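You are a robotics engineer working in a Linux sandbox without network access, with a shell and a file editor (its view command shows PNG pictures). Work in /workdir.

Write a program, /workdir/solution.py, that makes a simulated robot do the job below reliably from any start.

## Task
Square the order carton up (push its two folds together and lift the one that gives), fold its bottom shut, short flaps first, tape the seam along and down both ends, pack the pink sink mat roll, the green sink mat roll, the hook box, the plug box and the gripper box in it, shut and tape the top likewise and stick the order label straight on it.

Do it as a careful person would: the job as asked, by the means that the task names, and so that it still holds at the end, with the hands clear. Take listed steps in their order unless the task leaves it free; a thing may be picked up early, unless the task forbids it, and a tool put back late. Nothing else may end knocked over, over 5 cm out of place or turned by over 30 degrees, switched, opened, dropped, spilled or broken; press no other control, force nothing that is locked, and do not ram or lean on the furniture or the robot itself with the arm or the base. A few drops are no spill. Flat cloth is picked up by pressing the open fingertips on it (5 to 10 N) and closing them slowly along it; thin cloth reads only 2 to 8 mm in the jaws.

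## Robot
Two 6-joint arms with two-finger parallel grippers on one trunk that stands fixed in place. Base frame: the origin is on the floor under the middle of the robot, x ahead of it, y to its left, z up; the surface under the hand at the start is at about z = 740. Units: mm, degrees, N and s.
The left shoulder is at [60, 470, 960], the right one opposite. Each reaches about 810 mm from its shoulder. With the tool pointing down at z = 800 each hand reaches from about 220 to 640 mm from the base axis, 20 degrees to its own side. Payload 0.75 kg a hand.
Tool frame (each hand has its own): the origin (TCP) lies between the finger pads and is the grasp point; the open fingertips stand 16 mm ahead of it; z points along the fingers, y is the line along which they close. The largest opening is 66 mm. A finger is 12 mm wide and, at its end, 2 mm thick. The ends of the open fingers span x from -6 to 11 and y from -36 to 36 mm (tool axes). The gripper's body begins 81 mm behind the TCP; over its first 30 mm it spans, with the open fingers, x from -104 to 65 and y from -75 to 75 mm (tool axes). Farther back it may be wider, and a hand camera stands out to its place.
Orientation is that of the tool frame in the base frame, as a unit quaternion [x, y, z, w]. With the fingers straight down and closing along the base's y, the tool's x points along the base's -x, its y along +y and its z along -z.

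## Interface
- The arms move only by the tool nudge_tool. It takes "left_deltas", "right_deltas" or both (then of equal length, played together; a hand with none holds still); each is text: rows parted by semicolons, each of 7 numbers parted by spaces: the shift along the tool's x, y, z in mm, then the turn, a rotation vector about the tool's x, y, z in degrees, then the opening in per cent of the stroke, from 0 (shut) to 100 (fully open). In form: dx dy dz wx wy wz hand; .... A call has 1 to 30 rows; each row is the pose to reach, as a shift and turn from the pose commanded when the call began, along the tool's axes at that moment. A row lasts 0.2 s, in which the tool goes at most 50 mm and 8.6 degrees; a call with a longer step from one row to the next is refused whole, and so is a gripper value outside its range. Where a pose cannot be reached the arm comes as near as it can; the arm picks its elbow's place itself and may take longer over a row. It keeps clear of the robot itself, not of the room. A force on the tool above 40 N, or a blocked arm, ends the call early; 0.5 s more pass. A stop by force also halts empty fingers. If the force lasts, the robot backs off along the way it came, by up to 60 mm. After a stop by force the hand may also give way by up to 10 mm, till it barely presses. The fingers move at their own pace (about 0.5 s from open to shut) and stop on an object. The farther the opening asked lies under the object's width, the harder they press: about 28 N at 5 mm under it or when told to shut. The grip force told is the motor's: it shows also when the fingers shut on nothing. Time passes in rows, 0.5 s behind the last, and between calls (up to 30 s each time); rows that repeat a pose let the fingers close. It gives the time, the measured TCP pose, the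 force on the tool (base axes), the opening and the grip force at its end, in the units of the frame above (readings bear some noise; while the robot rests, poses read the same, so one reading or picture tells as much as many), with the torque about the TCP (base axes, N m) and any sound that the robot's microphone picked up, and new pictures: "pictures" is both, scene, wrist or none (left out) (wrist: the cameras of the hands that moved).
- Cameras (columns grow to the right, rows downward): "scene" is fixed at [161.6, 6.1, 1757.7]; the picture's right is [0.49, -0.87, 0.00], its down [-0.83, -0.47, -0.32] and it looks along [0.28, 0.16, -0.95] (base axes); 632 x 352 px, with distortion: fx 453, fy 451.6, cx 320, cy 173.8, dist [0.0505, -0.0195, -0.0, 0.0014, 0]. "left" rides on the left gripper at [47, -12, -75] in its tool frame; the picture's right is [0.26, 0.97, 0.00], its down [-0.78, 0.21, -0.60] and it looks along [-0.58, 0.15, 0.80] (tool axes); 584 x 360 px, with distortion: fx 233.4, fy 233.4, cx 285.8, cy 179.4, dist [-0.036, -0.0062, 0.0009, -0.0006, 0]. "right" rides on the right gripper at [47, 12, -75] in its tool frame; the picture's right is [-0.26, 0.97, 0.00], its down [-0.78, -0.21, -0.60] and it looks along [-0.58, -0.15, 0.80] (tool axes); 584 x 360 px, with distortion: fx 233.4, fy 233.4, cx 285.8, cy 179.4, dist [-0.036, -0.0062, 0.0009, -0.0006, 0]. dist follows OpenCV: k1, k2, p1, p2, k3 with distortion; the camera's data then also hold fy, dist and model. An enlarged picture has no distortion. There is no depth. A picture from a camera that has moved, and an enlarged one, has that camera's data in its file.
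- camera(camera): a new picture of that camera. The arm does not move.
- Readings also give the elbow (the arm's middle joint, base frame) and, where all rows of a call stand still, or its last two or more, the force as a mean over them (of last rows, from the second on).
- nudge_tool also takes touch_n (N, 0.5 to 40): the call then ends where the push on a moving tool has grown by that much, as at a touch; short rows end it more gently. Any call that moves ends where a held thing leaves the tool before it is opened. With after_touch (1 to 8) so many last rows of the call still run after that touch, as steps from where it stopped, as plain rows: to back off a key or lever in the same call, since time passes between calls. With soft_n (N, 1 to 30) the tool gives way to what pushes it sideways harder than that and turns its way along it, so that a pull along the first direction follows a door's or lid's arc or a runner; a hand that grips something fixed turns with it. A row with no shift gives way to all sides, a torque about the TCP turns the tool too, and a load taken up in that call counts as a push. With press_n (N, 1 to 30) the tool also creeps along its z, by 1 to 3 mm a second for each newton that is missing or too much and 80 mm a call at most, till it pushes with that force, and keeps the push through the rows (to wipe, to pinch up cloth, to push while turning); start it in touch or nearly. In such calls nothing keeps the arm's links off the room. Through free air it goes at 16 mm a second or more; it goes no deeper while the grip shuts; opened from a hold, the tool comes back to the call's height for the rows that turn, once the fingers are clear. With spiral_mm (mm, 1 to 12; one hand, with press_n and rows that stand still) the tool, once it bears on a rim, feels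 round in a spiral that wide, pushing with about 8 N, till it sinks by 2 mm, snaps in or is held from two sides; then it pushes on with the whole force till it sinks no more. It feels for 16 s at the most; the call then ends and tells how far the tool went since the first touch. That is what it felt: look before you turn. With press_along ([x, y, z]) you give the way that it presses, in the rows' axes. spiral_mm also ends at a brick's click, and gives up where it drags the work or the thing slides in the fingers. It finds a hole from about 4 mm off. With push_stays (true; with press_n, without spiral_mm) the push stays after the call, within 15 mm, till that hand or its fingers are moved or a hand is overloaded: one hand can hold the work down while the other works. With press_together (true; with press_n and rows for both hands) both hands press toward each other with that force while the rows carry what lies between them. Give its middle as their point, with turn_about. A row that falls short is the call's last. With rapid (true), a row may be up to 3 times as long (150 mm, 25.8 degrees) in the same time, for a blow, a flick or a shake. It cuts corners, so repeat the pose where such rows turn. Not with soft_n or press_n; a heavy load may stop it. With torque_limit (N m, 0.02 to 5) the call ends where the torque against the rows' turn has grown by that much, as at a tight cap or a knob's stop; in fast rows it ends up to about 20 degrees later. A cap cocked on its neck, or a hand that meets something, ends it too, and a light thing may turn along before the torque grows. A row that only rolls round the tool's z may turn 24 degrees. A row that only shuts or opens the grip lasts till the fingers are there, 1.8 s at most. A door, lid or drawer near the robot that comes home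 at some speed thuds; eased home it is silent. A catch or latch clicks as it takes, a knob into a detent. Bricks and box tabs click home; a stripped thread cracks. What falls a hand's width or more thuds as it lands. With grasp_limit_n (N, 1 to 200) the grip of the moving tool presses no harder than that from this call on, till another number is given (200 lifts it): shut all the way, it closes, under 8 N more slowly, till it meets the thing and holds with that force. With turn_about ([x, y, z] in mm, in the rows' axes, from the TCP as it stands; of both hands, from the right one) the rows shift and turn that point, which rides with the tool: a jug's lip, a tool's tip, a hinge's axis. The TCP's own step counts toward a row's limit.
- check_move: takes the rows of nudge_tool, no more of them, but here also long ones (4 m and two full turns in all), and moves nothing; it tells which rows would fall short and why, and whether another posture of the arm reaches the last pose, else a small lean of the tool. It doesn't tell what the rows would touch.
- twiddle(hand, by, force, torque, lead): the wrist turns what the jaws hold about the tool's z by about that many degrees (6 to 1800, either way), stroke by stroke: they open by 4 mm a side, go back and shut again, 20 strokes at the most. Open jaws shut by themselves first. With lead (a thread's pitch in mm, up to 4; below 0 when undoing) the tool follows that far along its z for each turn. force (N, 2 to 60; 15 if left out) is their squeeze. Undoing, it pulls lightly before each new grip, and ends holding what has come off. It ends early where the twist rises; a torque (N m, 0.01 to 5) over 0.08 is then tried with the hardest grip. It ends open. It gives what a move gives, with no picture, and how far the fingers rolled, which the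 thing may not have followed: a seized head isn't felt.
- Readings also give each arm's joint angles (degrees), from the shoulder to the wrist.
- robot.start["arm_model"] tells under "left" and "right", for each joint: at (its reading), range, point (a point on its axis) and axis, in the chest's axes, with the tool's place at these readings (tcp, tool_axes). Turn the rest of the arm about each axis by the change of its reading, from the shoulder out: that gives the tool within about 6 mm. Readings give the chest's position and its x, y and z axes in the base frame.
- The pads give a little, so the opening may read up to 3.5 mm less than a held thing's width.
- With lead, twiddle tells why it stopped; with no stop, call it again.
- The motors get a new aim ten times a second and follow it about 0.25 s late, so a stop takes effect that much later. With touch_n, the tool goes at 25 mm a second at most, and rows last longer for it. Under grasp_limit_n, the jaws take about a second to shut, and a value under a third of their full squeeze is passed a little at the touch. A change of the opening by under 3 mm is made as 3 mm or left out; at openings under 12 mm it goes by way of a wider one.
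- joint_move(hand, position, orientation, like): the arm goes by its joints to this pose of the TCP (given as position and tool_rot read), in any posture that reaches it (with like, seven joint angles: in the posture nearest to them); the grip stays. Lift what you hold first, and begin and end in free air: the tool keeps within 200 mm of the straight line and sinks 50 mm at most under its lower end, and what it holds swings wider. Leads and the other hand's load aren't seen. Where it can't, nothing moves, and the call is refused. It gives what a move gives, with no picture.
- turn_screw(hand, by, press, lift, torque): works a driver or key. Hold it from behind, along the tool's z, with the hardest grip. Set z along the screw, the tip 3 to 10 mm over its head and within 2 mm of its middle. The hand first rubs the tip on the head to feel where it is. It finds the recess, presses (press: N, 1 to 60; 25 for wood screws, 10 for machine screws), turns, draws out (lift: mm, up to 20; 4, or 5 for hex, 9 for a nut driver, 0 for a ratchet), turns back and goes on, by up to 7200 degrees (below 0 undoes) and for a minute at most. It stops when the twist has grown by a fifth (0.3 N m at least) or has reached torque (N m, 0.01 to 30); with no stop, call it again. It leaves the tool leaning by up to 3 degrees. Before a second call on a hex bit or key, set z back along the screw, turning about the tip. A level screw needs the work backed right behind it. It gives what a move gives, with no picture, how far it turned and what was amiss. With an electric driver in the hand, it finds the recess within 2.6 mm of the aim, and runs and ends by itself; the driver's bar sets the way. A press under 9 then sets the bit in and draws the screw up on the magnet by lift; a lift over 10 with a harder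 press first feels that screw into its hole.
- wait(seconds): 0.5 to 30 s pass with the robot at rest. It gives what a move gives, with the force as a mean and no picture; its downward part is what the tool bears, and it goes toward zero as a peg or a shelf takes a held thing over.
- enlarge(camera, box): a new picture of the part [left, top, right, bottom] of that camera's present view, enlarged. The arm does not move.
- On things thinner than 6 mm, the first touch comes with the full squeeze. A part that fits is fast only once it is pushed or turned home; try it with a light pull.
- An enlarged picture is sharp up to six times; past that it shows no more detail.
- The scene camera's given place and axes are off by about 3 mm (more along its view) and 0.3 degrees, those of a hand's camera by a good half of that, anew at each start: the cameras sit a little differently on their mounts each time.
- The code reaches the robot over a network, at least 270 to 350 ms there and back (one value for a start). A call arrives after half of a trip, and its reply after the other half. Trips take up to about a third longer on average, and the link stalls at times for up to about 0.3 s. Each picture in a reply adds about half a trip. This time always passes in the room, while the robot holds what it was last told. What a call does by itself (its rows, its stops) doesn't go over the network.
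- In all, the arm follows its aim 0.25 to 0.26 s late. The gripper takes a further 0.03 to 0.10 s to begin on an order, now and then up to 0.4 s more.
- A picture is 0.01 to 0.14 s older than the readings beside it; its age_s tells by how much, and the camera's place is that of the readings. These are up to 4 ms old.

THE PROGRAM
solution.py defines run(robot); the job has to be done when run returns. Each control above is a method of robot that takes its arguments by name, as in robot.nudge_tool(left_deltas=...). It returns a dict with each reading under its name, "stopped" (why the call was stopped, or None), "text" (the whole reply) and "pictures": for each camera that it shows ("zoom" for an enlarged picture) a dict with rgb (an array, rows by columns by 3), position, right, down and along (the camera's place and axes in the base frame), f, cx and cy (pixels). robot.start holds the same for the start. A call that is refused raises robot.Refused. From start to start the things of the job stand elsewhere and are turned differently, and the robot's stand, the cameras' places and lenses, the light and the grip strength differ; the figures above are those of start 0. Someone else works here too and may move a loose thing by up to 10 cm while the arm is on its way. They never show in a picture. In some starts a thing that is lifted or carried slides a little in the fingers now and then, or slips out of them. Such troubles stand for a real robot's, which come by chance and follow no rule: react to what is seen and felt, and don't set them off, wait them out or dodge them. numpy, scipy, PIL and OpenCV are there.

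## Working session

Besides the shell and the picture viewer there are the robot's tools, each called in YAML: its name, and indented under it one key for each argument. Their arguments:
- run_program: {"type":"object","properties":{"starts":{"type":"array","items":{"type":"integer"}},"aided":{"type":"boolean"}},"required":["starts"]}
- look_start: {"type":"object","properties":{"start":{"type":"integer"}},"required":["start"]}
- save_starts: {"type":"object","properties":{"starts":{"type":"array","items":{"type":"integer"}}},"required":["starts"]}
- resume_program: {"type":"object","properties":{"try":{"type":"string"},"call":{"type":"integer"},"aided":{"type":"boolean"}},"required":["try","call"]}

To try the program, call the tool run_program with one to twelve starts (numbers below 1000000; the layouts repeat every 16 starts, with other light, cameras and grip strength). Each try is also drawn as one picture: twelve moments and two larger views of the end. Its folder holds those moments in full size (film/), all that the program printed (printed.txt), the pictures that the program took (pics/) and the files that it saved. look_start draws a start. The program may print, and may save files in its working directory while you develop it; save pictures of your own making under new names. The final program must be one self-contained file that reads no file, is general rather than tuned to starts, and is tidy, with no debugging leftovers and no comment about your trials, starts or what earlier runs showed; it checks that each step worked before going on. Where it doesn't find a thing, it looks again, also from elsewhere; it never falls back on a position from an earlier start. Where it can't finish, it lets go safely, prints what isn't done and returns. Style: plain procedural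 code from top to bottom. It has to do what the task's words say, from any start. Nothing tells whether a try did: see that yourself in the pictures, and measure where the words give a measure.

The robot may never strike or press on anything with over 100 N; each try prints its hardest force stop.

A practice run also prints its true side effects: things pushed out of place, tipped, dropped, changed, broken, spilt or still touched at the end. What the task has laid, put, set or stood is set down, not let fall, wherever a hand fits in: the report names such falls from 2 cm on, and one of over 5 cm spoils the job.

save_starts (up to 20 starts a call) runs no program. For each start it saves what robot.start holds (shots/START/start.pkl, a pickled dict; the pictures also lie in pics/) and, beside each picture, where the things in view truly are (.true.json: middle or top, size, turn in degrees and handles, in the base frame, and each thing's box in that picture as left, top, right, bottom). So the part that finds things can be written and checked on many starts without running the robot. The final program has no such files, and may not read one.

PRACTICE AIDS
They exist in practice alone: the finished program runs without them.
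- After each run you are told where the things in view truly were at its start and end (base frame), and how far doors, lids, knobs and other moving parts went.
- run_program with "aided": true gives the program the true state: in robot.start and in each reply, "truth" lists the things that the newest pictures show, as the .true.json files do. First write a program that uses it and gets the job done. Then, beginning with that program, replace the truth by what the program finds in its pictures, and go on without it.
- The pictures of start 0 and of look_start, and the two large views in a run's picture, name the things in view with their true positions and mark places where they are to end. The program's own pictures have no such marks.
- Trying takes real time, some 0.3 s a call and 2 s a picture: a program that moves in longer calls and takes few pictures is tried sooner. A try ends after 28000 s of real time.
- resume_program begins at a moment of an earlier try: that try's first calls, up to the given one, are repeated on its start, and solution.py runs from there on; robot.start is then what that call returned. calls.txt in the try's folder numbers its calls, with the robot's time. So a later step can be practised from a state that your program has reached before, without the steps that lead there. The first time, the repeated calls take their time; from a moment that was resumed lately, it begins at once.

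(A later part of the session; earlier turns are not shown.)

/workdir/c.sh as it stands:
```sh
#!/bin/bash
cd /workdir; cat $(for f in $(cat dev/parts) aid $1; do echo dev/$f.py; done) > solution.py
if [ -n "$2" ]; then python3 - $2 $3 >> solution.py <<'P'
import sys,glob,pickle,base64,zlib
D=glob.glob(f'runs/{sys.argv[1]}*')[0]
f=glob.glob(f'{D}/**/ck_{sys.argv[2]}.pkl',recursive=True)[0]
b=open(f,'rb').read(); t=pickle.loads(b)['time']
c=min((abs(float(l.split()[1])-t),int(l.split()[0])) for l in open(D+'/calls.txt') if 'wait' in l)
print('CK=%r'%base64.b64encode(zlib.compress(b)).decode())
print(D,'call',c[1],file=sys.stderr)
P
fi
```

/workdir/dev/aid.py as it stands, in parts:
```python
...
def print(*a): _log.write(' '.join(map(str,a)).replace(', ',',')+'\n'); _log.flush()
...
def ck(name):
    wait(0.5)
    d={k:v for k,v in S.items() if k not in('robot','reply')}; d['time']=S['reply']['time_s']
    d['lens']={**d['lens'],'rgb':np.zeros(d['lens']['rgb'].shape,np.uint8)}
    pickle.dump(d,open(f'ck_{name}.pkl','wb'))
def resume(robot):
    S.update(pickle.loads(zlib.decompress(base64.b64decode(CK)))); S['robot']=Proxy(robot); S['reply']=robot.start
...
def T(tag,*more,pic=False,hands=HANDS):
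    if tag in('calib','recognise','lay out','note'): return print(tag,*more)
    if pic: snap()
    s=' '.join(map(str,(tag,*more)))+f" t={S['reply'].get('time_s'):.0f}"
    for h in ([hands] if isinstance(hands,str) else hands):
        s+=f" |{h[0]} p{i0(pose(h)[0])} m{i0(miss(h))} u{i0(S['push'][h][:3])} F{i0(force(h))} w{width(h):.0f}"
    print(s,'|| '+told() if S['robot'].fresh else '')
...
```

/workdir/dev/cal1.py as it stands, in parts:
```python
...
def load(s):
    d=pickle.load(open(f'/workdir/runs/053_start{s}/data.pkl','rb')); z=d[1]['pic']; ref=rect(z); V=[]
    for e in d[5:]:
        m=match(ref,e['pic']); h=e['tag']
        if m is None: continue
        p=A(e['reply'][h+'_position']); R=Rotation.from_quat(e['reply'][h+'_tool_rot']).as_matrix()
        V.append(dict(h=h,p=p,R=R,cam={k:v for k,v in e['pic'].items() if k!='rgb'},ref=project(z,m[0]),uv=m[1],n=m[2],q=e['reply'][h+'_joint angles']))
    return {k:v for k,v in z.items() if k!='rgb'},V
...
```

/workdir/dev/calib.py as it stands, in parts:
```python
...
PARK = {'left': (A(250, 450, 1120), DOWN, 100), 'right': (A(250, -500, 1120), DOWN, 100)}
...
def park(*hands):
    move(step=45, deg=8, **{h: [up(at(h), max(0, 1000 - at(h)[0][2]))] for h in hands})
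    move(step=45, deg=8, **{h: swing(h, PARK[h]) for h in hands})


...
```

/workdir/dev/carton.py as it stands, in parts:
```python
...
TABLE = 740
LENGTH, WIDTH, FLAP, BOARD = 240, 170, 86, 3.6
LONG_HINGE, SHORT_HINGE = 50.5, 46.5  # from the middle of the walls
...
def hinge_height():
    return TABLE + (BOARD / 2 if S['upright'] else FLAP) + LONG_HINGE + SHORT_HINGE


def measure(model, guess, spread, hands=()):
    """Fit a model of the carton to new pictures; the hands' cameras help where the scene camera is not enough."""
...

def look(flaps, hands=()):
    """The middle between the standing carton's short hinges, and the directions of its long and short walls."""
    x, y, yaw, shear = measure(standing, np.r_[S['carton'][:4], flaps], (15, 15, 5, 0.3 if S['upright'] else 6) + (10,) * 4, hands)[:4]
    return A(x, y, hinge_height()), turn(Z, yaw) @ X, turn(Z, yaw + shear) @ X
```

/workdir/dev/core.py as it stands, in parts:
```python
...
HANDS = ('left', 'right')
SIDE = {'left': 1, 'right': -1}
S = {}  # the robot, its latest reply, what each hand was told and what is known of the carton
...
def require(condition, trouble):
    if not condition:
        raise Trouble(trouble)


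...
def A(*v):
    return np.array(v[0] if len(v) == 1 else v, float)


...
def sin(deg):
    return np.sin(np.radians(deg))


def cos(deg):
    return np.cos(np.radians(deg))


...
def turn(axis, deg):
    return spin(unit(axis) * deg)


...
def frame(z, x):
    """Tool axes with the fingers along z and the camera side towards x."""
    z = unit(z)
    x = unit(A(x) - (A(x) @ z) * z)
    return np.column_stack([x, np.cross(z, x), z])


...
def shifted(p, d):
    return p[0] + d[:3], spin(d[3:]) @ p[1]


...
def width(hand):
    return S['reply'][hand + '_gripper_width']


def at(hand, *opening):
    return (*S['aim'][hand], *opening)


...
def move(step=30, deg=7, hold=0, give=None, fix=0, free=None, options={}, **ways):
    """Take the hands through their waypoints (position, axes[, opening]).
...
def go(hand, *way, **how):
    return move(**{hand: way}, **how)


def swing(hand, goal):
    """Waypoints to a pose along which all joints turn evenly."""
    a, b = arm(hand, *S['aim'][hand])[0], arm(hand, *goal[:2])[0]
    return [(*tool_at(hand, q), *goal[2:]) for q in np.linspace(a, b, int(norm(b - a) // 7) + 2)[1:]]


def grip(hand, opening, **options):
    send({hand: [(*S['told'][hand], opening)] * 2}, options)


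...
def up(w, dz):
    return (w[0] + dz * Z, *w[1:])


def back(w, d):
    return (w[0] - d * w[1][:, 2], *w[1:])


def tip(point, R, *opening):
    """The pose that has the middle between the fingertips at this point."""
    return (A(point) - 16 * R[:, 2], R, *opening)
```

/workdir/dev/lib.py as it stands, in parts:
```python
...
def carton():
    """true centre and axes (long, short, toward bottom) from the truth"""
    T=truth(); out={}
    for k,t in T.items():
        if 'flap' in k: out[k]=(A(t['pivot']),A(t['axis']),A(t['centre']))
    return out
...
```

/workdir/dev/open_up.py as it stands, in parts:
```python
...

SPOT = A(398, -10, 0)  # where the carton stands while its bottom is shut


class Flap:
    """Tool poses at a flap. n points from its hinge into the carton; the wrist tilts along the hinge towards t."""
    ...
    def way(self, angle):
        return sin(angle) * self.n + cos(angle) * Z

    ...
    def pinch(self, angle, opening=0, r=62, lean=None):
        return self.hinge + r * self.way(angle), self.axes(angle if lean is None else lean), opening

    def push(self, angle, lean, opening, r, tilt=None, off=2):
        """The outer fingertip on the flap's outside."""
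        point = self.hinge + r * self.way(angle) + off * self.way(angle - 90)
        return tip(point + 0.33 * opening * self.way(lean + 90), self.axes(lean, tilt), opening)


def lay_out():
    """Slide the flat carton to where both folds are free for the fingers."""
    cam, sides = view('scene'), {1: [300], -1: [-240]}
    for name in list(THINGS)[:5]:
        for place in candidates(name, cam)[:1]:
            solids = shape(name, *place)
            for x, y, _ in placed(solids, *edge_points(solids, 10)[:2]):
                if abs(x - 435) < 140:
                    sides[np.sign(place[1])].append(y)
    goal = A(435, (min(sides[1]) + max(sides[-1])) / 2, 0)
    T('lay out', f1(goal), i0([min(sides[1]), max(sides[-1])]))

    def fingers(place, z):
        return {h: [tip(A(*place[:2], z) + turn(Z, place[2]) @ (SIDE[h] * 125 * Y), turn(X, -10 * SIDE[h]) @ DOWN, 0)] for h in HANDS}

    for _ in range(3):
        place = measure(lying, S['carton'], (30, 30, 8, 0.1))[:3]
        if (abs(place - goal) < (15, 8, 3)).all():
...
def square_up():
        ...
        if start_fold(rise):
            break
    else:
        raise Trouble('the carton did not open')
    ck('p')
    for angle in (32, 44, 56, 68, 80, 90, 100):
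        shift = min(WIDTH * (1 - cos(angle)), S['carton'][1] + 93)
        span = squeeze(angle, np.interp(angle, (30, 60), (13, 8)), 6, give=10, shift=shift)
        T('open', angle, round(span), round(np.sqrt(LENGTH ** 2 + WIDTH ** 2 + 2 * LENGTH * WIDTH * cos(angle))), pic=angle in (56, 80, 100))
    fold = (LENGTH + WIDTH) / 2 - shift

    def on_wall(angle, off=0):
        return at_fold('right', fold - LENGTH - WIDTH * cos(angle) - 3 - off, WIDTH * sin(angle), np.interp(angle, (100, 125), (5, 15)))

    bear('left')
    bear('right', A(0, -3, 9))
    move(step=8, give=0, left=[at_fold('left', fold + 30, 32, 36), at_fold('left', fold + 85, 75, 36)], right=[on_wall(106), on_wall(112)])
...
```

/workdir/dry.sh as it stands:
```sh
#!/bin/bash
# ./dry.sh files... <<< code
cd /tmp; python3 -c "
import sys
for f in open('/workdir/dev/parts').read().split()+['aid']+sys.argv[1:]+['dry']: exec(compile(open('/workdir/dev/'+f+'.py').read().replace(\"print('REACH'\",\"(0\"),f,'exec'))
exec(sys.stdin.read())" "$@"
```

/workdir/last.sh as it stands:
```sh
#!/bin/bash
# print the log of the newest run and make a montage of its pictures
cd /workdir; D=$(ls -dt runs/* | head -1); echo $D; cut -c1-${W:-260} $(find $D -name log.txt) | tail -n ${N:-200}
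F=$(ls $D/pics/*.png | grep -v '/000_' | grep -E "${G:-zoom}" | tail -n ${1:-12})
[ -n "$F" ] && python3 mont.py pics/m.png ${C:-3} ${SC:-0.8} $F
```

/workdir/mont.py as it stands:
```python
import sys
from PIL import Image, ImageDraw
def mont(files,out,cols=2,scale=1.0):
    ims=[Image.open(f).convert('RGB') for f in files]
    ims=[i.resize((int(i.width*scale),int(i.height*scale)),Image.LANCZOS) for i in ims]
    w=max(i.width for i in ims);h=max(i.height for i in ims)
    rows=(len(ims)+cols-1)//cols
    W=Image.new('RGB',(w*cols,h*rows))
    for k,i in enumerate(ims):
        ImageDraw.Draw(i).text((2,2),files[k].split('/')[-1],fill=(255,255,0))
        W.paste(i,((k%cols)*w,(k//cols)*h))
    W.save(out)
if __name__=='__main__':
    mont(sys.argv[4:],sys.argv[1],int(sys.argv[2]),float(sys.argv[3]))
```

```bash
cd /workdir; ./last.sh 9 2>&1 | grep -v -E '^STOP|^left_'
```

```text
runs/058_start1
lay out [435.0,27.2,0.0] [261,-206]
  look lying [393,5,-2,2] -> [393.6,5.1,-2.5,2.0] [] [[86,142]] ||  in[351,92,828],-93
MISS right [ -1.  -8. -15.  -2.   1.  -0.] [-3. -4. -1.] time_s: 113.1
slide t=118 |l p[434,151,767] m[-1,-4,1] u[1,4,0] F[-6,2,11] w0 |r p[436,-101,769] m[1,0,3] u[-1,0,0] F[-10,-9,16] w0 ||  sh=2 in[389,108,828],-91
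slide t=119 |l p[435,151,769] m[0,-4,3] u[1,8,0] F[2,-5,6] w0 |r p[437,-100,768] m[2,1,2] u[-2,0,0] F[0,-1,14] w0 ||  sh=2 in[390,108,830],-91
  look lying [435,27,0,2] -> [434.1,22.5,-1.6,2.0] [] [[142,142]] ||  in[390,109,828],-92
floor [3.8,4.5] t=144 |l p[441,248,758] m[1,1,2] u[0,0,0] F[-8,6,11] w65 |r p[429,-201,756] m[2,2,2] u[0,0,0] F[-2,-1,5] w66 ||  sh=2 in[390,109,828],-92
touch 409.6 4.9 t=147 |l p[443,242,758] m[2,3,0] u[0,0,0] F[-4,10,1] w66 |r p[426,-193,761] m[-2,3,1] u[0,0,0] F[-3,-8,-1] w66 ||  sh=2 in[389,112,829],-91
touch 409.7 5.3 t=148 |l p[443,242,757] m[3,3,0] u[0,0,0] F[-2,18,0] w66 |r p[427,-193,762] m[-1,3,2] u[0,0,0] F[-2,-16,1] w66 ||  sh=2 in[389,112,829],-92
lift 9 1.3 t=150 |l p[443,239,758] m[3,-1,0] u[0,0,0] F[1,16,0] w66 |r p[427,-194,778] m[-1,0,-3] u[0,0,0] F[-2,-17,-3] w66 || sh=8 in[389,109,829],-92
lift 10 1.5 t=151 |l p[443,239,758] m[3,-1,0] u[0,0,0] F[1,22,-1] w66 |r p[428,-194,782] m[0,1,-1] u[0,0,0] F[1,-21,-2] w66 || sh=9 in[389,109,829],-92
lift 22 7.9 t=154 |l p[445,239,758] m[4,-2,0] u[0,0,0] F[3,17,-3] w66 |r p[428,-183,821] m[0,2,3] u[0,0,0] F[-3,-21,3] w66 || sh=23 in[390,109,829],-92
open 32 394 395 t=157 |l p[445,219,758] m[6,3,0] u[-6,-3,0] F[-6,22,1] w66 |r p[427,-189,848] m[-1,8,6] u[1,-8,-6] F[3,-11,6] w66 || sh=34 in[390,88,829],-92
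open 44 381 381 t=159 |l p[440,191,760] m[1,-3,3] u[-7,0,-3] F[-4,17,1] w66 |r p[426,-198,873] m[-2,-1,3] u[2,-6,-7] F[-1,-12,5] w66 || sh=45 in[386,58,830],-92
open 56 361 363 t=162 |l p[439,167,763] m[0,-2,3] u[-7,2,-6] F[-3,14,1] w66 |r p[427,-195,897] m[-1,2,3] u[2,-6,-7] F[-1,-9,6] w66 || sh=58 in[385,31,833],-92
open 68 335 342 t=164 |l p[438,137,768] m[0,-2,2] u[-7,3,-7] F[-3,12,1] w66 |r p[426,-191,915] m[-2,5,4] u[3,-7,-7] F[-2,-7,7] w66 || sh=72 in[383,-2,836],-92
open 80 301 317 t=166 |l p[432,125,772] m[-5,-6,-1] u[-1,8,-5] F[4,3,-4] w66 |r p[423,-162,926] m[-5,9,5] u[4,-7,-6] F[-3,-6,9] w66 || sh=88 in[378,-17,838],-91
open 90 270 294 t=169 |l p[430,125,779] m[-8,-7,2] u[4,9,-4] F[5,1,-3] w66 |r p[423,-132,928] m[-7,9,3] u[5,-8,-4] F[-3,-6,6] w66 || sh=101 in[376,-22,842],-91
open 100 252 269 t=172 |l p[436,133,784] m[-1,-4,4] u[3,8,-5] F[5,3,-3] w66 |r p[426,-107,925] m[-5,4,3] u[6,-7,-4] F[-5,-10,4] w66 || sh=112 in[380,-26,846],-92
alone t=175 |l p[442,222,816] m[3,8,-6] u[0,0,0] F[5,-1,-2] w66 |r p[426,-72,913] m[-5,7,1] u[0,0,0] F[1,1,8] w66 || sh=115 in[379,-11,828],-91
bend 120 t=179 |l p[441,305,899] m[-1,1,1] u[0,0,0] F[0,-1,-3] w66 |r p[419,-52,897] m[-13,6,-4] u[7,-3,2] F[-3,-2,3] w66 || sh=126 in[373,-16,828],-92
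bend 128 t=181 |l p[441,305,899] m[-1,1,1] u[0,0,0] F[0,0,-3] w66 |r p[424,-39,881] m[-8,0,-6] u[7,-2,4] F[-5,-6,1] w66 || sh=133 in[374,-15,828],-92
bend 135 t=182 |l p[442,305,899] m[0,1,2] u[0,0,0] F[0,-1,-3] w66 |r p[429,-23,877] m[-3,0,3] u[8,-1,0] F[-6,-9,7] w66 || sh=135 in[377,-5,828],-91
eased t=191 |l p[443,305,901] m[1,2,3] u[0,0,0] F[1,-1,-2] w66 |r p[434,-199,918] m[6,-3,1] u[0,0,0] F[6,3,0] w66 || sh=85 in[378,-4,828],-91
  look lying [433,-8,-2,90] -> [424.4,-12.5,-0.9,85.1] [] [[139,152]] ||  in[378,-4,828],-91
```

```bash
cd /workdir; cat dev/flap.py | head -40; cat dev/e21.py dev/e22.py | head -30; python3 - <<'E'
import pickle,glob
s=pickle.load(open(glob.glob('/workdir/shots/*/start.pkl')[0],'rb'))
print(s['arm_model']['right']['range'], s['arm_model']['right']['at'])
E
cut -c1-200 runs/039*/log.txt | head -40
```

```text
class Flap:
    """hinge point H, inward direction n, side t toward which the wrist tilts"""
    def __init__(f,H,n,t,s,tilt,cam): f.H=A(H)+s*A(t); f.n=A(n); f.t=A(t); f.tilt=tilt; f.cam=cam
    def d(f,a): return np.sin(rad(a))*f.n+np.cos(rad(a))*Z
    def R(f,a,b=None):
        b=rad(f.tilt if b is None else b); d=f.d(a)
        return frame(-np.cos(b)*d-np.sin(b)*f.t,f.cam*(np.cos(b)*f.t-np.sin(b)*d))
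    def pinch(f,a,g=0,r=64): return f.H+r*f.d(a),f.R(a),g
    def push(f,a,lean,g,r=55,b=None,out=2):
        R=f.R(lean,b); return f.H+r*f.d(a)+out*f.d(a-90)-16*R[:,2]+33*g/100*f.d(lean+90),R,g
def run(robot):
    resume(robot)
    C,e,t=box()
    fl={'left':Flap(C+86.5*t+4*Z,t,-e,0,10,1),'right':Flap(C-86.5*t+4*Z,-t,-e,0,10,1)}
    def both(f,**k): move(**{h:f(fl[h],h) for h in HANDS},**k)
    both(lambda f,h:[f.pinch(50,100)],step=12)
    cur={'left':50,'right':50}
    for seq in ((30,5),(100,100),(40,20),(100,100),(0,45),(100,100),(120,120)):
        goal=dict(zip(HANDS,seq))
        both(lambda f,h:[f.pinch(cur[h],0)],hold=2,give=0)
        both(lambda f,h:[f.pinch(a) for a in np.linspace(cur[h],goal[h],6)[1:]],step=10,deg=5,hold=1,give=6); T(f'to{seq}')
        both(lambda f,h:[f.pinch(a) for a in np.linspace(goal[h],(goal[h]+cur[h])/2,3)[1:]],step=10,deg=5,give=0)
        both(lambda f,h:[f.pinch((goal[h]+cur[h])/2,100)],hold=3,give=0); T('rel')
        Tt=truth(); print({k:v['now'] for k,v in Tt.items() if 'bottom flap' in k})
        cur={'left':-Tt['front bottom flap']['now'],'right':-Tt['back bottom flap']['now']}
        both(lambda f,h:[f.pinch(cur[h],100)])
def run(robot):
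    resume(robot)
    shut_long(); ck('h')
[[-175.0, 175.0], [-104.0, 70.0], [0.0, 0.0], [2.0, 178.0], [-175.0, 175.0], [-105.0, 126.0], [-175.0, 175.0]] [60.7, 17.69, 0.0, 66.3, 0.07, 97.19, 60.39]
at t=232 |l p[405,45,919] m[3,1,0] u[-1,0,-2] F[-3,5,1] w66 |r p[301,-146,968] m[1,0,2] u[0,0,0] F[-1,-4,1] w66 || BB=-51 FB=-50 LB=105 RB=96 sh=92 l[522,-18,876] r[278,-14,876] in[398,-16,921],179
pinch t=234 |l p[405,44,919] m[3,1,0] u[-1,0,-2] F[-3,3,2] w66 |r p[300,-134,978] m[1,-1,0] u[0,0,0] F[0,-5,1] w2 || BB=-32 FB=-50 LB=105 RB=95 sh=92 l[521,-20,876] r[277,-16,876] in[397,-18,921],179
r0 t=236 |l p[405,45,919] m[4,1,0] u[-1,0,-2] F[-1,2,2] w66 |r p[300,-101,988] m[1,-1,1] u[-1,1,-1] F[-1,-4,-1] w2 || FB=-50 LB=105 RB=95 sh=92 l[521,-20,877] r[277,-16,877] in[396,-18,922],179
r36 t=239 |l p[405,45,919] m[4,1,0] u[-1,0,-2] F[-1,3,2] w66 |r p[300,-66,976] m[1,-1,1] u[-2,1,-2] F[0,-7,0] w2 || BB=35 FB=-50 LB=105 RB=94 sh=91 r[276,-16,877] l[520,-20,877] in[396,-18,922],179
r55 t=240 |l p[405,45,919] m[4,1,0] u[-1,0,-2] F[-2,3,4] w66 |r p[299,-51,962] m[1,0,1] u[-3,1,-3] F[0,-8,1] w2 || BB=54 FB=-50 LB=105 RB=94 sh=91 r[276,-15,878] l[520,-20,878] in[396,-17,922],179
l-50 t=249 |l p[418,117,969] m[0,0,1] u[0,0,0] F[-3,3,0] w66 |r p[298,-49,964] m[-1,3,2] u[-3,1,-3] F[0,-4,2] w2 || BB=54 FB=-52 LB=88 RB=87 sh=91 r[275,-14,878] l[519,-18,879] in[396,-15,923],179
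l-20 t=252 |l p[413,76,1009] m[3,5,-5] u[-3,-5,5] F[-4,6,-3] w66 |r p[298,-49,964] m[-1,2,3] u[-3,1,-3] F[0,-2,1] w3 || BB=54 FB=-21 LB=88 RB=87 sh=91 r[278,-13,878] l[522,-23,885] in[397,-17,926],178
l10 t=254 |l p[413,40,1020] m[3,1,3] u[-6,-7,2] F[-3,8,-2] w66 |r p[298,-50,963] m[-1,1,2] u[-3,1,-3] F[-2,-3,1] w2 || BB=54 FB=16 LB=88 RB=87 sh=91 r[278,-14,878] l[522,-27,883] in[398,-20,925],177
l45 t=256 |l p[415,7,1004] m[5,3,3] u[-11,-9,-2] F[-3,10,0] w66 |r p[298,-51,962] m[-1,0,1] u[-3,1,-3] F[-1,-8,0] w2 || BB=54 FB=45 LB=88 RB=87 sh=90 r[278,-14,878] l[521,-34,878] in[398,-23,922],175
65 t=259 |l p[412,-18,976] m[1,-2,9] u[-12,-7,-10] F[-3,9,3] w66 |r p[297,-46,951] m[-1,0,-1] u[-1,1,-2] F[0,-10,0] w3 || BB=65 FB=59 LB=88 RB=88 sh=90 r[277,-14,877] l[520,-34,877] in[398,-23,921],17
off t=263 |l p[407,-21,976] m[-3,-5,9] u[-12,-7,-10] F[-2,9,2] w66 |r p[255,-44,956] m[-2,2,-4] u[0,0,0] F[1,7,-2] w17 || BB=59 FB=59 LB=88 RB=88 sh=90 r[272,-14,876] l[515,-39,876] in[393,-26,921],17
down t=267 |l p[403,-25,961] m[-2,-7,18] u[-10,0,-28] F[3,-4,12] w66 |r p[255,-195,1019] m[-1,0,-1] u[0,0,0] F[1,4,-1] w17 || BB=70 FB=72 LB=89 RB=89 sh=89 l[513,-27,876] r[270,-36,876] in[393,-31,921
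down t=268 |l p[402,-23,942] m[-2,-5,-1] u[-7,5,-28] F[0,-2,17] w65 |r p[255,-195,1019] m[-1,0,-1] u[0,0,0] F[1,3,0] w17 || BB=90 FB=90 LB=90 RB=90 sh=89 l[513,-27,876] r[270,-35,876] in[393,-31,921],
down t=269 |l p[402,-18,942] m[-3,0,0] u[-4,6,-27] F[5,-8,11] w66 |r p[256,-195,1019] m[-1,0,-1] u[0,0,0] F[1,4,-1] w17 || BB=90 FB=90 FT=6 LB=90 RB=90 sh=89 l[513,-22,876] r[269,-30,876] in[393,-26,9
```

```bash
cd /workdir; cat >> dev/aid.py <<'E'
def flaps(*a): pass
E
python3 - <<'E'
s=open('dev/open_up.py').read()
s=s.replace("abs(x - 435) < 140","abs(x - 445) < 140").replace("goal = A(435,","goal = A(445,")
s=s.replace("""        T('open', angle, round(span)""","""        if span < 280:
            break
        T('open', angle, round(span)""")
s+='''

def holds_board(hand):
    return 0.8 < width(hand) < 9


def stand_up():
    """Take the open carton by a bottom flap, tip it bottom up and turn its seam towards the robot."""
    x, y, yaw, shear = S['carton']
    hinge = -WIDTH / 2 * A(cos(shear), sin(shear), 0) + A(0, -BOARD / 2, LONG_HINGE)
    p, R, _ = Flap(hinge, Y, -X, 30, 35).pinch(0)

    def held(centre, M, opening=0):
        return centre + M @ p, M @ R, opening

    def tipped(t, clear):
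        M = turn(Z, yaw * (1 - t)) @ turn(Y, 90 * t - 90) @ turn(Z, 90)
        centre = A(x, y, 0) + (SPOT - A(x, y, 0)) * min(1, 2 * t)
        return held(centre + (TABLE + clear + abs(M[2]) @ A(0, WIDTH / 2 * sin(shear) + BOARD, FLAP + LONG_HINGE)) * Z, M)

    def turned(t, clear):
        M = turn(Z, 90 - 90 * t) @ turn(X, clear / 4)
        return held(SPOT + (TABLE + clear + FLAP + LONG_HINGE) * Z, M)

    first = (*tipped(0, 0)[:2], 70)
    go('right', *swing('right', up(back(first, 52), 150)), step=45)
    go('right', back(first, 52), fix=1)
    go('right', first, step=12, fix=1)
    grip('right', 0)
    T('flap', pic=True)
    require(holds_board('right'), 'the bottom flap was missed')
    go('right', *[tipped(t, 14) for t in np.linspace(0, 1, 7)], step=15, deg=5, give=0)
    T('tipped', pic=True)
    go('right', *[turned(t, 22) for t in np.linspace(0, 1, 7)], step=15, deg=4, give=0)
    T('turned', pic=True)
    go('right', turned(1, 1), step=6, hold=1, give=0)
    grip('right', 100)
    go('right', back(at('right'), 70), step=15, give=0)
    park('right')
    S['carton'] = A(*SPOT[:2], 0, shear)
    look([0] * 4)
'''
open('dev/open_up.py','w').write(s)
E
cat > dev/close.py <<'E'


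# ---------------------------------------------------------------- shutting an end

def together(flaps, way, **how):
    return move(**{h: way(f) for h, f in flaps.items()}, **how)


def fold(flaps, peak, rest):
    """Turn pinched flaps part of the way, push them on with one finger, and let them spring back."""
    def pushed(f, angle, off=2):
        return f.push(angle, np.interp(angle, (25, 60, 90), (25, 10, 0)), 100, 66, np.interp(angle, (25, 90), (1, 0.6)) * f.tilt, off)

    together(flaps, lambda f: [f.pinch(a) for a in (15, 25, 35, 45)], step=10, deg=5, give=0)
    T('p45')
    together(flaps, lambda f: [f.pinch(45, 100)], hold=2, give=0)
    for angles in np.array_split(np.r_[25:peak:10, peak], 4):
        together(flaps, lambda f: [pushed(f, a) for a in angles], step=10, deg=5, give=15)
        T('fold', angles[-1], pic=angles[-1] == peak)
    together(flaps, lambda f: [*[pushed(f, a, 10) for a in range(peak - 20, rest - 11, -10)], up(pushed(f, rest - 10, 10), 30)], step=15)


def spread():
    """Set the carton square on its spot and bend its long flaps out of the way."""
    def long_flaps(C, e, t):
        return {h: Flap(C + SIDE[h] * (WIDTH + BOARD) / 2 * t + 4 * Z, SIDE[h] * np.cross(Z, e), -e, 0, 10) for h in HANDS}

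    C, e, t = place()
    both = long_flaps(C, e, t)
    move(step=45, **{h: swing(h, up(f.pinch(0, 100, lean=15), 110)) for h, f in both.items()})
    together(both, lambda f: [up(f.pinch(0, 100, lean=15), 60)], fix=1)
    together(both, lambda f: [f.pinch(0, 100, lean=15)], step=15)
    together(both, lambda f: [f.pinch(12)], hold=3, give=0)
    T('pinch', pic=True)
    require(all(map(holds_board, HANDS)), 'the long flaps were missed')
    both = long_flaps(spot() + C[2] * Z, X, Y)
    together(both, lambda f: [f.pinch(15)], step=8, hold=1, give=6)
    T('square')
    fold(both, 105, 50)
    park(*HANDS)
    S['carton'] = A(*spot()[:2], 0, 90)
    look((0, 0, -50, -50))


def shut_short():
    """Crease both short flaps inwards; the hand that is not folding steadies the carton."""
    C, e, t = place()
    n = np.cross(t, Z)
    near, far = Flap(C - 122 * e, n, t, 0, 20), Flap(C + 122 * e, -n, -t, 15, 38)
    start = {'left': near.pinch(0, 80), 'right': far.pinch(0, 80, lean=12)}
    flaps(0, 0, -50, -50)
    move(step=45, **{h: swing(h, up(back(start[h], 60), 40)) for h in HANDS})
    move(**{h: [back(start[h], 60)] for h in HANDS}, fix=1)
    move(step=15, **{h: [start[h]] for h in HANDS})
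    move(left=[at('left', 0)], right=[far.pinch(12)], hold=3, give=0)
    T('pinch', pic=True)
    require(all(map(holds_board, HANDS)), 'the short flaps were missed')
    flaps(None, 12, -50, -50)
    fold({'left': near}, 122, 70)
    flaps(70, None, -50, -50)
    R = frame(0.5 * n - 0.15 * t - 0.87 * Z, -n)
    go('left', tip(C - 160 * e + 70 * Z, R, 100), tip(C - 140 * e - 15 * Z, R, 100), step=20)
    go('left', tip(C - 124 * e - 15 * Z, R, 100), step=8, give=0)
    fold({'right': far}, 122, 70)
    flaps(66, 66, -50, -50)


def hold_short():
    """Hold both short flaps down with the left hand's open fingers between their edges."""
    def between_flaps(x, z):
        return tip(C + x * e + 57 * t + z * Z, turn(e, -5) @ frame(-Z, -t), 100)

    def aside(x, y, z, lean):
        return tip(C + x * e + y * t + z * Z, frame(sin(lean) * t - cos(lean) * Z, -t), 0)

    C, e, t = look((66, 66, -50, -50))
    far = Flap(C + 122 * e, -e, -t, 18, 27)
    go('right', far.push(60, 0, 0, 45, off=22))
    go('right', *[far.push(a, 0, 0, 45) for a in (65, 80, 95, 105)], step=10, give=8)
    T('hold')
    flaps(66, 105, -50, -50)
    go('left', up(back(at('left'), 30), 70), between_flaps(-60, 70), between_flaps(-24, 45))
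    go('left', between_flaps(-24, 10), between_flaps(-22, -18), step=10, give=5)
    T('near')
    go('left', between_flaps(0, -20), step=6, give=5)
    T('wedge', pic=True)
    flaps(105, 105, -50, -50)
    go('right', aside(85, -55, 20, 25), aside(75, -110, 85, 35), aside(45, -185, 85, 60), step=20)
    T('free')


def shut_long():
    """Fold the long flaps over the short ones, and leave the left hand pressing both down at the seam."""
    C, e, t = look((100, 100, -50, -50))
    right = Flap(C - (WIDTH + BOARD) / 2 * t + 4 * Z, t, -e, 102, 60, -1)
    first = right.pinch(-50, 100, 60, lean=-32)
    above = (first[0] + 60 * right.way(-45), *first[1:])
    go('right', up(above, 20), above)
    go('right', first, step=12)
    go('right', right.pinch(-42, 0, 60, lean=-32), right.pinch(-32, 0, 60), step=7, hold=2, give=0)
    T('pinch', pic=True)
    require(holds_board('right'), 'the right long flap was missed')
    flaps(105, 105, -50, None)
    for angles in ((-20, -10, 0), (12, 24, 36), (46, 55)):
        go('right', *[right.pinch(a, 0, 60) for a in angles], step=10, deg=5, give=10)
        T('right', angles[-1])
    flaps(90, 90, -50, 55)
    left = Flap(C + (WIDTH + BOARD) / 2 * t + 4 * Z, -t, -e, -20, 28)
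    first = left.pinch(-50, 100, 64, lean=-40)
    go('left', up(at('left'), 45), shifted(at('left'), A(0, 30, 90, 0, 0, 0)), step=15)
    go('left', (first[0] + 60 * left.way(-45), *first[1:]))
    go('left', first, step=12)
    T('left -50', pic=True)
    flaps(90, 90, None, 55)
    for angles in ((-50, -40, -30, -20), (-10, 0, 10), (22, 34, 45)):
        go('left', *[left.push(a, -30, 100, 62) for a in angles], step=10, deg=5, give=15)
        T('left', angles[-1])
    flaps(90, 90, 65, 65)
    move(left=[left.push(55, -18, 100, 60), left.push(65, 0, 100, 58)], right=[right.pinch(a, 0, 60) for a in (60, 66)],
         step=8, deg=5, give=20)
    T('65', pic=True)
    grip('right', 25)
    go('right', (at('right')[0] - 42 * e + 8 * Z, at('right')[1]), step=12, give=0)
    go('right', shifted(at('right'), A(0, -150, 60, 0, 0, 0)))
    flaps(90, 90, 90, 90)
    for _ in range(3):
        go('left', tip(C + 15 * e + 6 * Z, frame(sin(30) * e - cos(30) * Z, -e), 100), step=6, give=45)
        T('down')
    look([90] * 4)
E
python3 - <<'E'
s=open('/workdir/dev/carton.py').read()
s=s[:s.index('def look(')]+'''def place():
    """The middle between the standing carton's short hinges, and the directions of its long and short walls."""
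    x, y, yaw, shear = S['carton'][:4]
    return A(x, y, hinge_height()), turn(Z, yaw) @ X, turn(Z, yaw + shear) @ X


def look(flaps, hands=()):
    measure(standing, np.r_[S['carton'][:4], flaps], (15, 15, 5, 0.3 if S['upright'] else 6) + (10,) * 4, hands)
    return place()


def spot():
    """Where the carton stands to be shut."""
    return A(420 if S['upright'] else 398, -10, 0)
'''
open('/workdir/dev/carton.py','w').write(s)
s=open('/workdir/dev/open_up.py').read()
s=s.replace("SPOT = A(398, -10, 0)  # where the carton stands while its bottom is shut\n\n\n","").replace("SPOT","spot()")
open('/workdir/dev/open_up.py','w').write(s)
E
echo "core see carton calib things open_up close" > dev/parts
./dry.sh <<'E'
dry(PARK['left'],PARK['right'],ang=None,more=GOODS); S['upright']=False
holds_board=lambda h:True
S['carton']=A(428,-10,0,85)
stand_up()
DRY['C']=A(398,-10,923); flaps(0,0,None,None)
spread(); shut_short(); hold_short(); shut_long()
E
```

```text
stand_up:184 r:404[123,102,51]
stand_up:185 r:292[134,77,77] r.rail-plat=6
stand_up:186 r:325[139,76,77] r.rail-plat=6
stand_up:187 r:325[139,72,75]
stand_up:190 r:564[139,70,73]
stand_up:192 r:583[34,79,78]
stand_up:194 r:459[36,61,78]
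stand_up:195 r:459[36,61,78]
stand_up:196 r:472[35,72,77]
park:15 r:472[34,72,76]
park:16 r:469[32,104,72]
spread:30 l:568[2,103,49] r:548[3,102,49]
together:6 l:554[3,81,49] r:533[3,78,49]
together:6 l:533[3,73,49] r:511[3,70,48]
together:6 l:510[1,67,48] r:488[1,64,48]
together:6 l:503[3,65,48] r:485[4,63,47]
together:6 l:495[52,63,47] r:483[53,61,45]
together:6 l:398[52,37,3] r:388[53,38,0]
together:6 l:450[41,58,38] r:439[42,58,35]
together:6 l:459[4,64,41] r:447[5,63,39]
together:6 l:466[3,68,44] r:454[3,67,42]
together:6 l:467[4,68,45] r:454[4,67,43]
together:6 l:470[9,69,44] r:458[10,68,42]
park:15 l:469[9,63,39] r:458[10,63,37]
park:16 l:464[8,104,36] r:454[9,104,33]
shut_short:52 l:543[10,102,29] r:571[27,101,63]
shut_short:53 l:532[10,77,30] r:562[28,64,67]
shut_short:54 l:518[10,70,31] r:564[28,60,67]
shut_short:55 l:511[10,64,31] r:554[28,55,67]
together:6 l:586[47,101,36] l.d405-r.rail=-6 l.d405-r.body=-3
together:6 l:586[47,101,31] l.d405-r.rail=-6 l.d405-r.body=-3
together:6 l:584[43,99,37] l.d405-r.rail=-7 l.d405-r.body=-0 l.d405-r.d405=10 l.body-r.d405=11
together:6 l:578[20,87,38] l.d405-r.rail=-0
together:6 l:568[9,79,37] l.d405-r.rail=4
together:6 l:557[7,73,37] l.d405-r.rail=11
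together:6 l:588[17,93,38] l.rail-r.d405=2 l.d405-r.rail=3
shut_short:62 l:573[33,85,97] l.rail-r.d405=12
shut_short:63 l:480[33,56,96]
together:6 r:545[27,50,74] r.cam-rightF=7
together:6 r:459[8,8,67] r.cam-rightF=7
together:6 r:497[25,42,73] r.cam-rightF=10
together:6 r:522[19,57,58]
together:6 r:535[18,63,52] r.cam-rightF=9
together:6 r:533[19,61,53] r.cam-rightF=-1 r.rail-nearF=8
together:6 r:538[18,65,55] r.cam-rightF=3
hold_short:78 r:586[21,78,55]
hold_short:79 r:581[23,76,57] r.cam-rightF=3
hold_short:82 l:558[31,88,145] l.rail-r.d405=6 l.f-r.d405=9
hold_short:83 l:555[3,85,142] l.rail-r.d405=7 l.f-r.d405=11
hold_short:85 l:550[3,78,141]
hold_short:88 r:558[66,71,106] r.cam-rightF=4
shut_long:98 r:416[85,64,111]
shut_long:99 r:296[91,52,25]
shut_long:100 r:313[90,52,21]
shut_long:105 r:399[84,68,66]
shut_long:105 r:481[66,89,102]
shut_long:105 r:511[67,98,118]
shut_long:110 l:565[3,90,140]
shut_long:111 l:549[29,85,132]
shut_long:112 l:379[28,21,28] l.cam-leftF=10
shut_long:116 l:448[14,35,62]
shut_long:116 l:472[10,38,66]
shut_long:116 l:489[13,38,70]
shut_long:119 l:573[25,77,71] r:524[70,103,128]
shut_long:122 r:524[70,103,128]
shut_long:123 r:523[69,107,127]
shut_long:124 r:497[67,105,124]
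shut_long:127 l:570[28,76,69]
shut_long:127 l:561[28,71,69]
shut_long:127 l:561[28,71,69]
```

```bash
cd /workdir; sed -i 's/Flap(C - 122 \* e, n, t, 0, 20), Flap(C + 122 \* e, -n, -t, 15, 38)/Flap(C - 122 * e, n, t, 10, 22), Flap(C + 122 * e, -n, -t, 18, 38)/' dev/close.py
cat > dev/e34.py <<'E'
def run(robot):
    resume(robot)
    stand_up(); ck('d'); spread(); ck('e'); shut_short(); ck('f'); hold_short(); ck('g'); shut_long(); ck('h')
E
./c.sh e34 058 c
```

```text
runs/058_start1 call 88
```

resume_program:
  try: "058_start1"
  call: 88
  aided: true

```text
start 1: the program ran to its end; ended at 390 s after 97 calls; force stops 0; side effects: order carton back bottom is still touched; order carton front bottom is still touched; picture: runs/059_start1/film.png
truly, at the start (base frame, mm): sink mat roll middle [464.0, 300.0, 760.0], turned -169.0 degrees; order carton inside top [351.0, 92.0, 828.0], turned -93.0 degrees; sink mat roll middle [426.0, 419.0, 760.0], turned 2.0 degrees; hook box middle [350.0, -241.0, 757.0], turned -23.0 degrees; plug box middle [447.0, -239.0, 757.0], turned -1.0 degrees; gripper box middle [533.0, -231.0, 755.0], turned 5.0 degrees; order label middle [645.0, 316.0, 815.0], turned -77.0 degrees; order carton back bottom flap middle [294.0, -75.0, 752.0], turned to 0.0 degrees (shut 90.0, open 0.0); order carton back wall middle [388.0, -80.0, 752.0], turned to 178.0 degrees (shut 90.0, open 0.0); order carton back top flap middle [482.0, -84.0, 752.0], turned to 0.0 degrees (shut 90.0, open 0.0); order carton left bottom flap middle [308.0, 129.0, 749.0], turned to 0.0 degrees (shut 90.0, open 0.0); order carton front bottom flap middle [302.0, 94.0, 742.0], turned to 0.0 degrees (shut 90.0, open 0.0); order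 carton left wall middle [397.0, 125.0, 749.0], turned to 2.0 degrees (shut 90.0, open 0.0); order carton front top flap middle [490.0, 86.0, 742.0], turned to 0.0 degrees (shut 90.0, open 0.0); order carton left top flap middle [487.0, 121.0, 749.0], turned to 0.0 degrees (shut 90.0, open 0.0); red tape gun middle [454.0, -369.0, 769.0], turned -5.0 degrees
truly, at the end (base frame, mm): order carton middle [405.0, 71.0, 876.0], turned 176.0 degrees; sink mat roll middle [464.0, 300.0, 760.0], turned -169.0 degrees; sink mat roll middle [426.0, 419.0, 760.0], turned 2.0 degrees; hook box middle [350.0, -241.0, 757.0], turned -23.0 degrees; plug box middle [446.0, -254.0, 757.0], turned -9.0 degrees; gripper box middle [533.0, -231.0, 755.0], turned 5.0 degrees; order label middle [645.0, 316.0, 815.0], turned -77.0 degrees; order carton back bottom flap middle [395.0, -59.0, 927.0], turned to 90.0 degrees (shut 90.0, open 0.0); order carton front bottom flap middle [402.0, 28.0, 927.0], turned to 90.3 degrees (shut 90.0, open 0.0); order carton left bottom flap middle [477.0, -22.0, 923.0], turned to 90.0 degrees (shut 90.0, open 0.0); order carton right bottom flap middle [320.0, -10.0, 923.0], turned to 90.0 degrees (shut 90.0, open 0.0); order carton back wall middle [392.0, -103.0, 876.0], turned to 90.0 degrees (shut 90.0, open 0.0); order carton left wall middle [520.0, -25.0, 876.0], turned to 90.0 degrees (shut 90.0, open 0.0); order carton right wall middle [277.0, -7.0, 876.0], turned to 90.0 degrees (shut 90.0, open 0.0); order carton back top flap middle [392.0, -103.0, 783.0], turned to -0.5 degrees (shut 90.0, open 0.0); order carton left top flap middle [520.0, -26.0, 786.0], turned to 0.0 degrees (shut 90.0, open 0.0)
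truly, parts that move: order carton back bottom flap turns from 90 (shut) to 0 (open) degrees: 0 at the start, -104.8 to 90 on the way, 90 at the end; order carton back wall turns from 90 (shut) to 0 (open) degrees: 178 at the start, 45 to 178 on the way, 90 at the end; order carton back top flap turns from 90 (shut) to 0 (open) degrees: 0 at the start, -0.8 to 1.2 on the way, -0.5 at the end; order carton left bottom flap turns from 90 (shut) to 0 (open) degrees: 0 at the start, 0 to 125 on the way, 90 at the end; order carton front bottom flap turns from 90 (shut) to 0 (open) degrees: 0 at the start, -109.5 to 90.3 on the way, 90.3 at the end; order carton left wall turns from 90 (shut) to 0 (open) degrees: 2 at the start, 2 to 135 on the way, 90 at the end; order carton front top flap turns from 90 (shut) to 0 (open) degrees: 0 at the start, 0 to 3.7 on the way, 3.7 at the end; order carton left top flap turns from 90 (shut) to 0 (open) degrees: 0 at the start, 0 to 0 on the way, 0 at the end
```

```bash
cd /workdir; C=4 SC=0.6 ./last.sh 20 2>&1 | grep -v -E '^STOP|^left_'
```

```text
runs/059_start1
flap t=218 |l p[247,453,1115] m[-3,3,-5] u[0,0,0] F[2,0,0] w66 |r p[310,-49,914] m[-2,-1,-1] u[0,0,0] F[1,1,2] w2 || sh=85 in[378,-4,829],-91
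tipped t=224 |l p[247,453,1115] m[-3,3,-5] u[0,0,0] F[0,-2,0] w66 |r p[485,-49,1003] m[1,-2,0] u[0,0,0] F[-8,-6,-3] w2 || sh=84 in[398,-3,927],-90
turned t=231 |l p[246,453,1115] m[-4,3,-5] u[0,0,0] F[2,-2,1] w66 |r p[359,-108,998] m[-2,-1,-4] u[0,0,0] F[-2,-5,-2] w3 || BB=-3 sh=84 in[403,-15,929],-180
  look standing [398,-10,0,85,0,0,0,0] -> [399.2,-10.4,-0.1,84.7] [-1,0,-1,0] [[247,286]] ||  in[406,-10,921],-180
pinch t=255 |l p[407,86,985] m[-1,-3,-2] u[0,0,0] F[5,-10,0] w3 |r p[390,-108,986] m[-1,1,-2] u[0,0,0] F[6,8,1] w3 || BB=-10 FB=-10 sh=84 in[405,-11,922],180
square t=257 |l p[396,90,984] m[-2,-3,-3] u[2,3,3] F[5,-8,1] w3 |r p[395,-110,986] m[-3,3,-1] u[3,-3,1] F[3,7,0] w3 || BB=-12 FB=-12 sh=90 in[394,-9,921],180
p45 t=260 |l p[395,117,972] m[-3,-4,1] u[0,0,0] F[3,-8,0] w3 |r p[394,-136,971] m[-4,5,0] u[0,0,0] F[4,8,0] w3 || BB=-41 FB=-42 sh=90 in[393,-8,922],180
fold 45 t=263 |l p[395,150,985] m[-1,-8,4] u[1,8,-4] F[-4,-2,0] w66 |r p[392,-170,985] m[-3,8,4] u[3,-8,-4] F[-4,1,2] w66 || BB=-37 FB=-37 sh=88 in[394,-9,921],-179
fold 65 t=265 |l p[395,168,969] m[-1,-3,2] u[2,11,-5] F[-3,-1,2] w66 |r p[394,-188,968] m[-2,3,1] u[5,-11,-4] F[-4,0,3] w66 || BB=-63 FB=-63 sh=88 in[394,-8,921],-179
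fold 85 t=266 |l p[396,178,950] m[0,3,0] u[1,8,-6] F[-4,1,3] w66 |r p[398,-197,948] m[2,-1,-2] u[3,-10,-3] F[-6,-1,4] w66 || BB=-87 FB=-86 sh=89 in[394,-8,921],-179
fold 105 t=268 |l p[398,176,924] m[2,2,-4] u[-1,6,-2] F[1,-1,7] w66 |r p[399,-198,928] m[3,-4,0] u[1,-7,-3] F[1,1,7] w66 || BB=-105 FB=-110 sh=88 in[396,-9,921],-179
  look standing [398,-10,0,90,0,0,-50,-50] -> [394.7,-9.0,0.7,88.6] [-1,0,-54,-54] [[221,240]] || BB=-55 FB=-58 in[395,-9,921],-179
pinch t=288 |l p[275,0,985] m[2,0,0] u[0,0,0] F[4,-8,2] w2 |r p[505,-22,990] m[1,3,6] u[0,0,0] F[8,6,4] w2 || BB=-55 FB=-58 LB=11 sh=88 in[397,-6,921],-179
p45 t=291 |l p[315,-3,975] m[-1,-2,8] u[0,0,0] F[-8,8,3] w3 |r p[507,-25,990] m[4,0,6] u[0,0,0] F[9,4,5] w3 || BB=-55 FB=-58 LB=11 RB=37 sh=88 in[398,-9,922],-179
fold 45 t=295 |l p[345,-2,978] m[-9,-6,1] u[9,6,-1] F[-8,5,0] w66 |r p[505,-24,990] m[2,2,6] u[0,0,0] F[7,4,2] w2 || BB=-55 FB=-58 LB=12 RB=36 sh=87 in[399,-8,921],-179
fold 75 t=296 |l p[368,0,957] m[-2,-2,3] u[11,9,-4] F[4,-8,5] w66 |r p[508,-26,990] m[4,-1,6] u[0,0,0] F[8,5,2] w2 || BB=-55 FB=-58 LB=12 RB=72 sh=88 in[401,-8,921],180
fold 105 t=298 |l p[379,5,930] m[9,3,7] u[2,6,-11] F[1,-2,5] w66 |r p[508,-26,990] m[4,-1,6] u[0,0,0] F[8,4,3] w2 || BB=-55 FB=-58 LB=12 RB=102 sh=88 in[401,-8,921],180
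fold 122 t=300 |l p[370,5,905] m[7,2,-1] u[-5,3,-10] F[2,-2,4] w66 |r p[508,-26,990] m[4,-1,6] u[0,0,0] F[6,3,2] w2 || BB=-55 FB=-58 LB=12 RB=126 sh=88 in[401,-8,921],180
p45 t=311 |l p[263,-10,921] m[0,-2,-1] u[0,0,0] F[-2,5,0] w66 |r p[472,-20,972] m[-1,5,5] u[0,0,0] F[4,4,3] w2 || BB=-55 FB=-58 LB=43 RB=67 sh=88 in[398,-5,921],-179
fold 45 t=315 |l p[260,-12,920] m[-3,-4,-2] u[0,0,0] F[-4,4,-1] w66 |r p[448,-39,974] m[12,-6,-1] u[-12,6,1] F[0,-4,1] w66 || BB=-55 FB=-58 LB=36 RB=67 sh=91 in[389,-14,921],178
fold 75 t=316 |l p[255,-14,920] m[-7,-6,-2] u[0,0,0] F[-4,5,1] w66 |r p[421,-32,957] m[2,0,4] u[-13,6,-3] F[-2,-5,2] w66 || BB=-55 FB=-58 LB=72 RB=67 sh=90 in[387,-12,921],178
fold 105 t=318 |l p[256,-14,920] m[-7,-6,-2] u[0,0,0] F[-3,4,0] w66 |r p[413,-24,921] m[-6,7,-1] u[-7,-1,-2] F[2,0,5] w66 || BB=-55 FB=-58 LB=109 RB=67 sh=89 in[388,-11,921],179
fold 122 t=320 |l p[258,-13,920] m[-5,-5,-2] u[0,0,0] F[-3,4,0] w66 |r p[420,-25,904] m[-6,6,-1] u[-1,-6,-1] F[-6,-5,3] w66 || BB=-55 LB=125 RB=67 sh=89 in[390,-12,921],179
  look standing [395,-9,1,89,66,66,-50,-50] -> [399.8,-13.8,-0.6,89.3] [65,65,-54,-53] [[112,140]] || BB=-55 FB=-57 LB=67 RB=67 sh=89 in[399,-14,921],179
hold t=329 |l p[264,-11,921] m[2,-3,-1] u[0,0,0] F[-1,2,0] w66 |r p[479,-36,932] m[2,4,4] u[-2,-4,-4] F[1,0,5] w0 || BB=-55 LB=106 RB=67 sh=89 in[399,-14,921],179
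near t=336 |l p[379,43,922] m[0,-2,1] u[0,2,-1] F[1,0,4] w66 |r p[479,-36,930] m[2,4,2] u[-2,-4,-4] F[0,0,4] w0 || BB=-55 FB=-57 LB=108 RB=107 sh=89 in[399,-14,921],179
wedge t=338 |l p[403,44,919] m[2,0,0] u[-2,2,-2] F[-5,6,0] w66 |r p[479,-36,930] m[2,4,2] u[-2,-4,-4] F[1,0,4] w0 || BB=-55 FB=-57 LB=109 RB=99 sh=89 in[399,-14,921],179
free t=342 |l p[404,44,920] m[3,0,1] u[-2,2,-2] F[-5,6,1] w66 |r p[437,-212,1008] m[-3,1,-8] u[0,0,0] F[5,2,-1] w0 || BB=-55 FB=-57 LB=105 RB=95 sh=91 in[395,-17,921],179
  look standing [400,-14,-1,89,100,100,-50,-50] -> [397.7,-15.8,-1.4,90.4] [96,102,-53,-56] [[110,134]] || BB=-55 FB=-57 LB=105 RB=95 sh=90 in[395,-17,921],179
pinch t=353 |l p[405,45,920] m[4,0,1] u[-2,2,-2] F[-2,3,2] w66 |r p[294,-133,975] m[0,-1,-2] u[0,0,0] F[-1,-6,0] w2 || BB=-32 FB=-57 LB=105 RB=94 sh=91 in[395,-17,921],178
right 0 t=355 |l p[406,45,920] m[5,1,1] u[-2,2,-2] F[-2,2,2] w66 |r p[294,-101,986] m[0,-1,-1] u[0,1,1] F[0,-6,0] w2 || FB=-57 LB=105 RB=93 sh=90 in[395,-15,922],178
right 36 t=358 |l p[407,46,920] m[6,1,1] u[-2,2,-2] F[-2,3,2] w66 |r p[295,-65,978] m[0,0,3] u[0,1,-2] F[-1,-7,0] w3 || BB=34 FB=-57 LB=106 RB=92 sh=90 in[395,-14,923],179
right 55 t=360 |l p[407,47,920] m[6,2,1] u[-2,2,-2] F[-2,2,2] w66 |r p[297,-50,965] m[2,1,4] u[-2,0,-6] F[-2,-9,2] w3 || BB=53 FB=-57 LB=106 RB=91 sh=91 in[395,-13,923],179
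left -50 t=368 |l p[421,121,971] m[1,1,3] u[0,0,0] F[-3,4,1] w66 |r p[297,-48,966] m[1,3,5] u[-2,0,-6] F[0,-6,2] w3 || BB=52 FB=-57 LB=88 RB=87 sh=90 in[395,-11,924],179
left -20 t=371 |l p[414,79,1010] m[2,6,-3] u[-2,-6,3] F[-3,7,-2] w66 |r p[296,-48,966] m[0,3,4] u[-2,0,-6] F[0,-5,2] w3 || BB=52 FB=-24 LB=88 RB=87 sh=90 in[396,-12,926],178
left 10 t=373 |l p[414,40,1019] m[3,0,2] u[-5,-6,2] F[-2,7,-2] w66 |r p[296,-49,966] m[1,2,4] u[-2,0,-6] F[0,-5,1] w3 || BB=53 FB=15 LB=88 RB=87 sh=90 in[397,-14,925],177
left 45 t=375 |l p[412,6,1005] m[1,0,4] u[-6,-6,-3] F[-3,9,1] w66 |r p[296,-49,965] m[1,2,4] u[-2,0,-6] F[-1,-6,1] w3 || BB=53 FB=47 LB=88 RB=87 sh=90 in[398,-16,923],176
65 t=377 |l p[410,-19,976] m[0,-5,9] u[-5,-1,-11] F[-2,8,3] w66 |r p[296,-44,952] m[1,1,1] u[-2,-1,-7] F[-1,-9,2] w3 || BB=64 FB=64 LB=88 RB=88 sh=90 in[398,-18,921],176
down t=385 |l p[408,-18,961] m[3,-2,18] u[-8,1,-29] F[4,-5,12] w65 |r p[254,-195,1016] m[1,-1,-4] u[0,0,0] F[0,5,-2] w17 || BB=76 FB=78 FT=3 LB=89 RB=89 sh=90 in[398,-18,921],176
down t=386 |l p[407,-19,948] m[2,-3,5] u[-11,5,-35] F[3,-4,21] w65 |r p[254,-196,1016] m[1,-1,-4] u[0,0,0] F[1,5,-2] w17 || BB=90 FB=90 LB=90 RB=90 sh=90 in[398,-18,921],176
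down t=388 |l p[407,-17,948] m[2,-1,5] u[-13,6,-40] F[6,-4,17] w65 |r p[254,-196,1016] m[1,-1,-4] u[0,0,0] F[0,5,-1] w17 || BB=90 FB=90 FT=4 LB=90 RB=90 sh=90 in[398,-16,921],176
  look standing [398,-16,-1,90,90,90,90,90] -> [399.3,-17.1,-4.4,90.0] [90,90,90,90] [[79,79]] || BB=90 FB=90 FT=4 LB=90 RB=90 sh=90 in[398,-16,921],176
```

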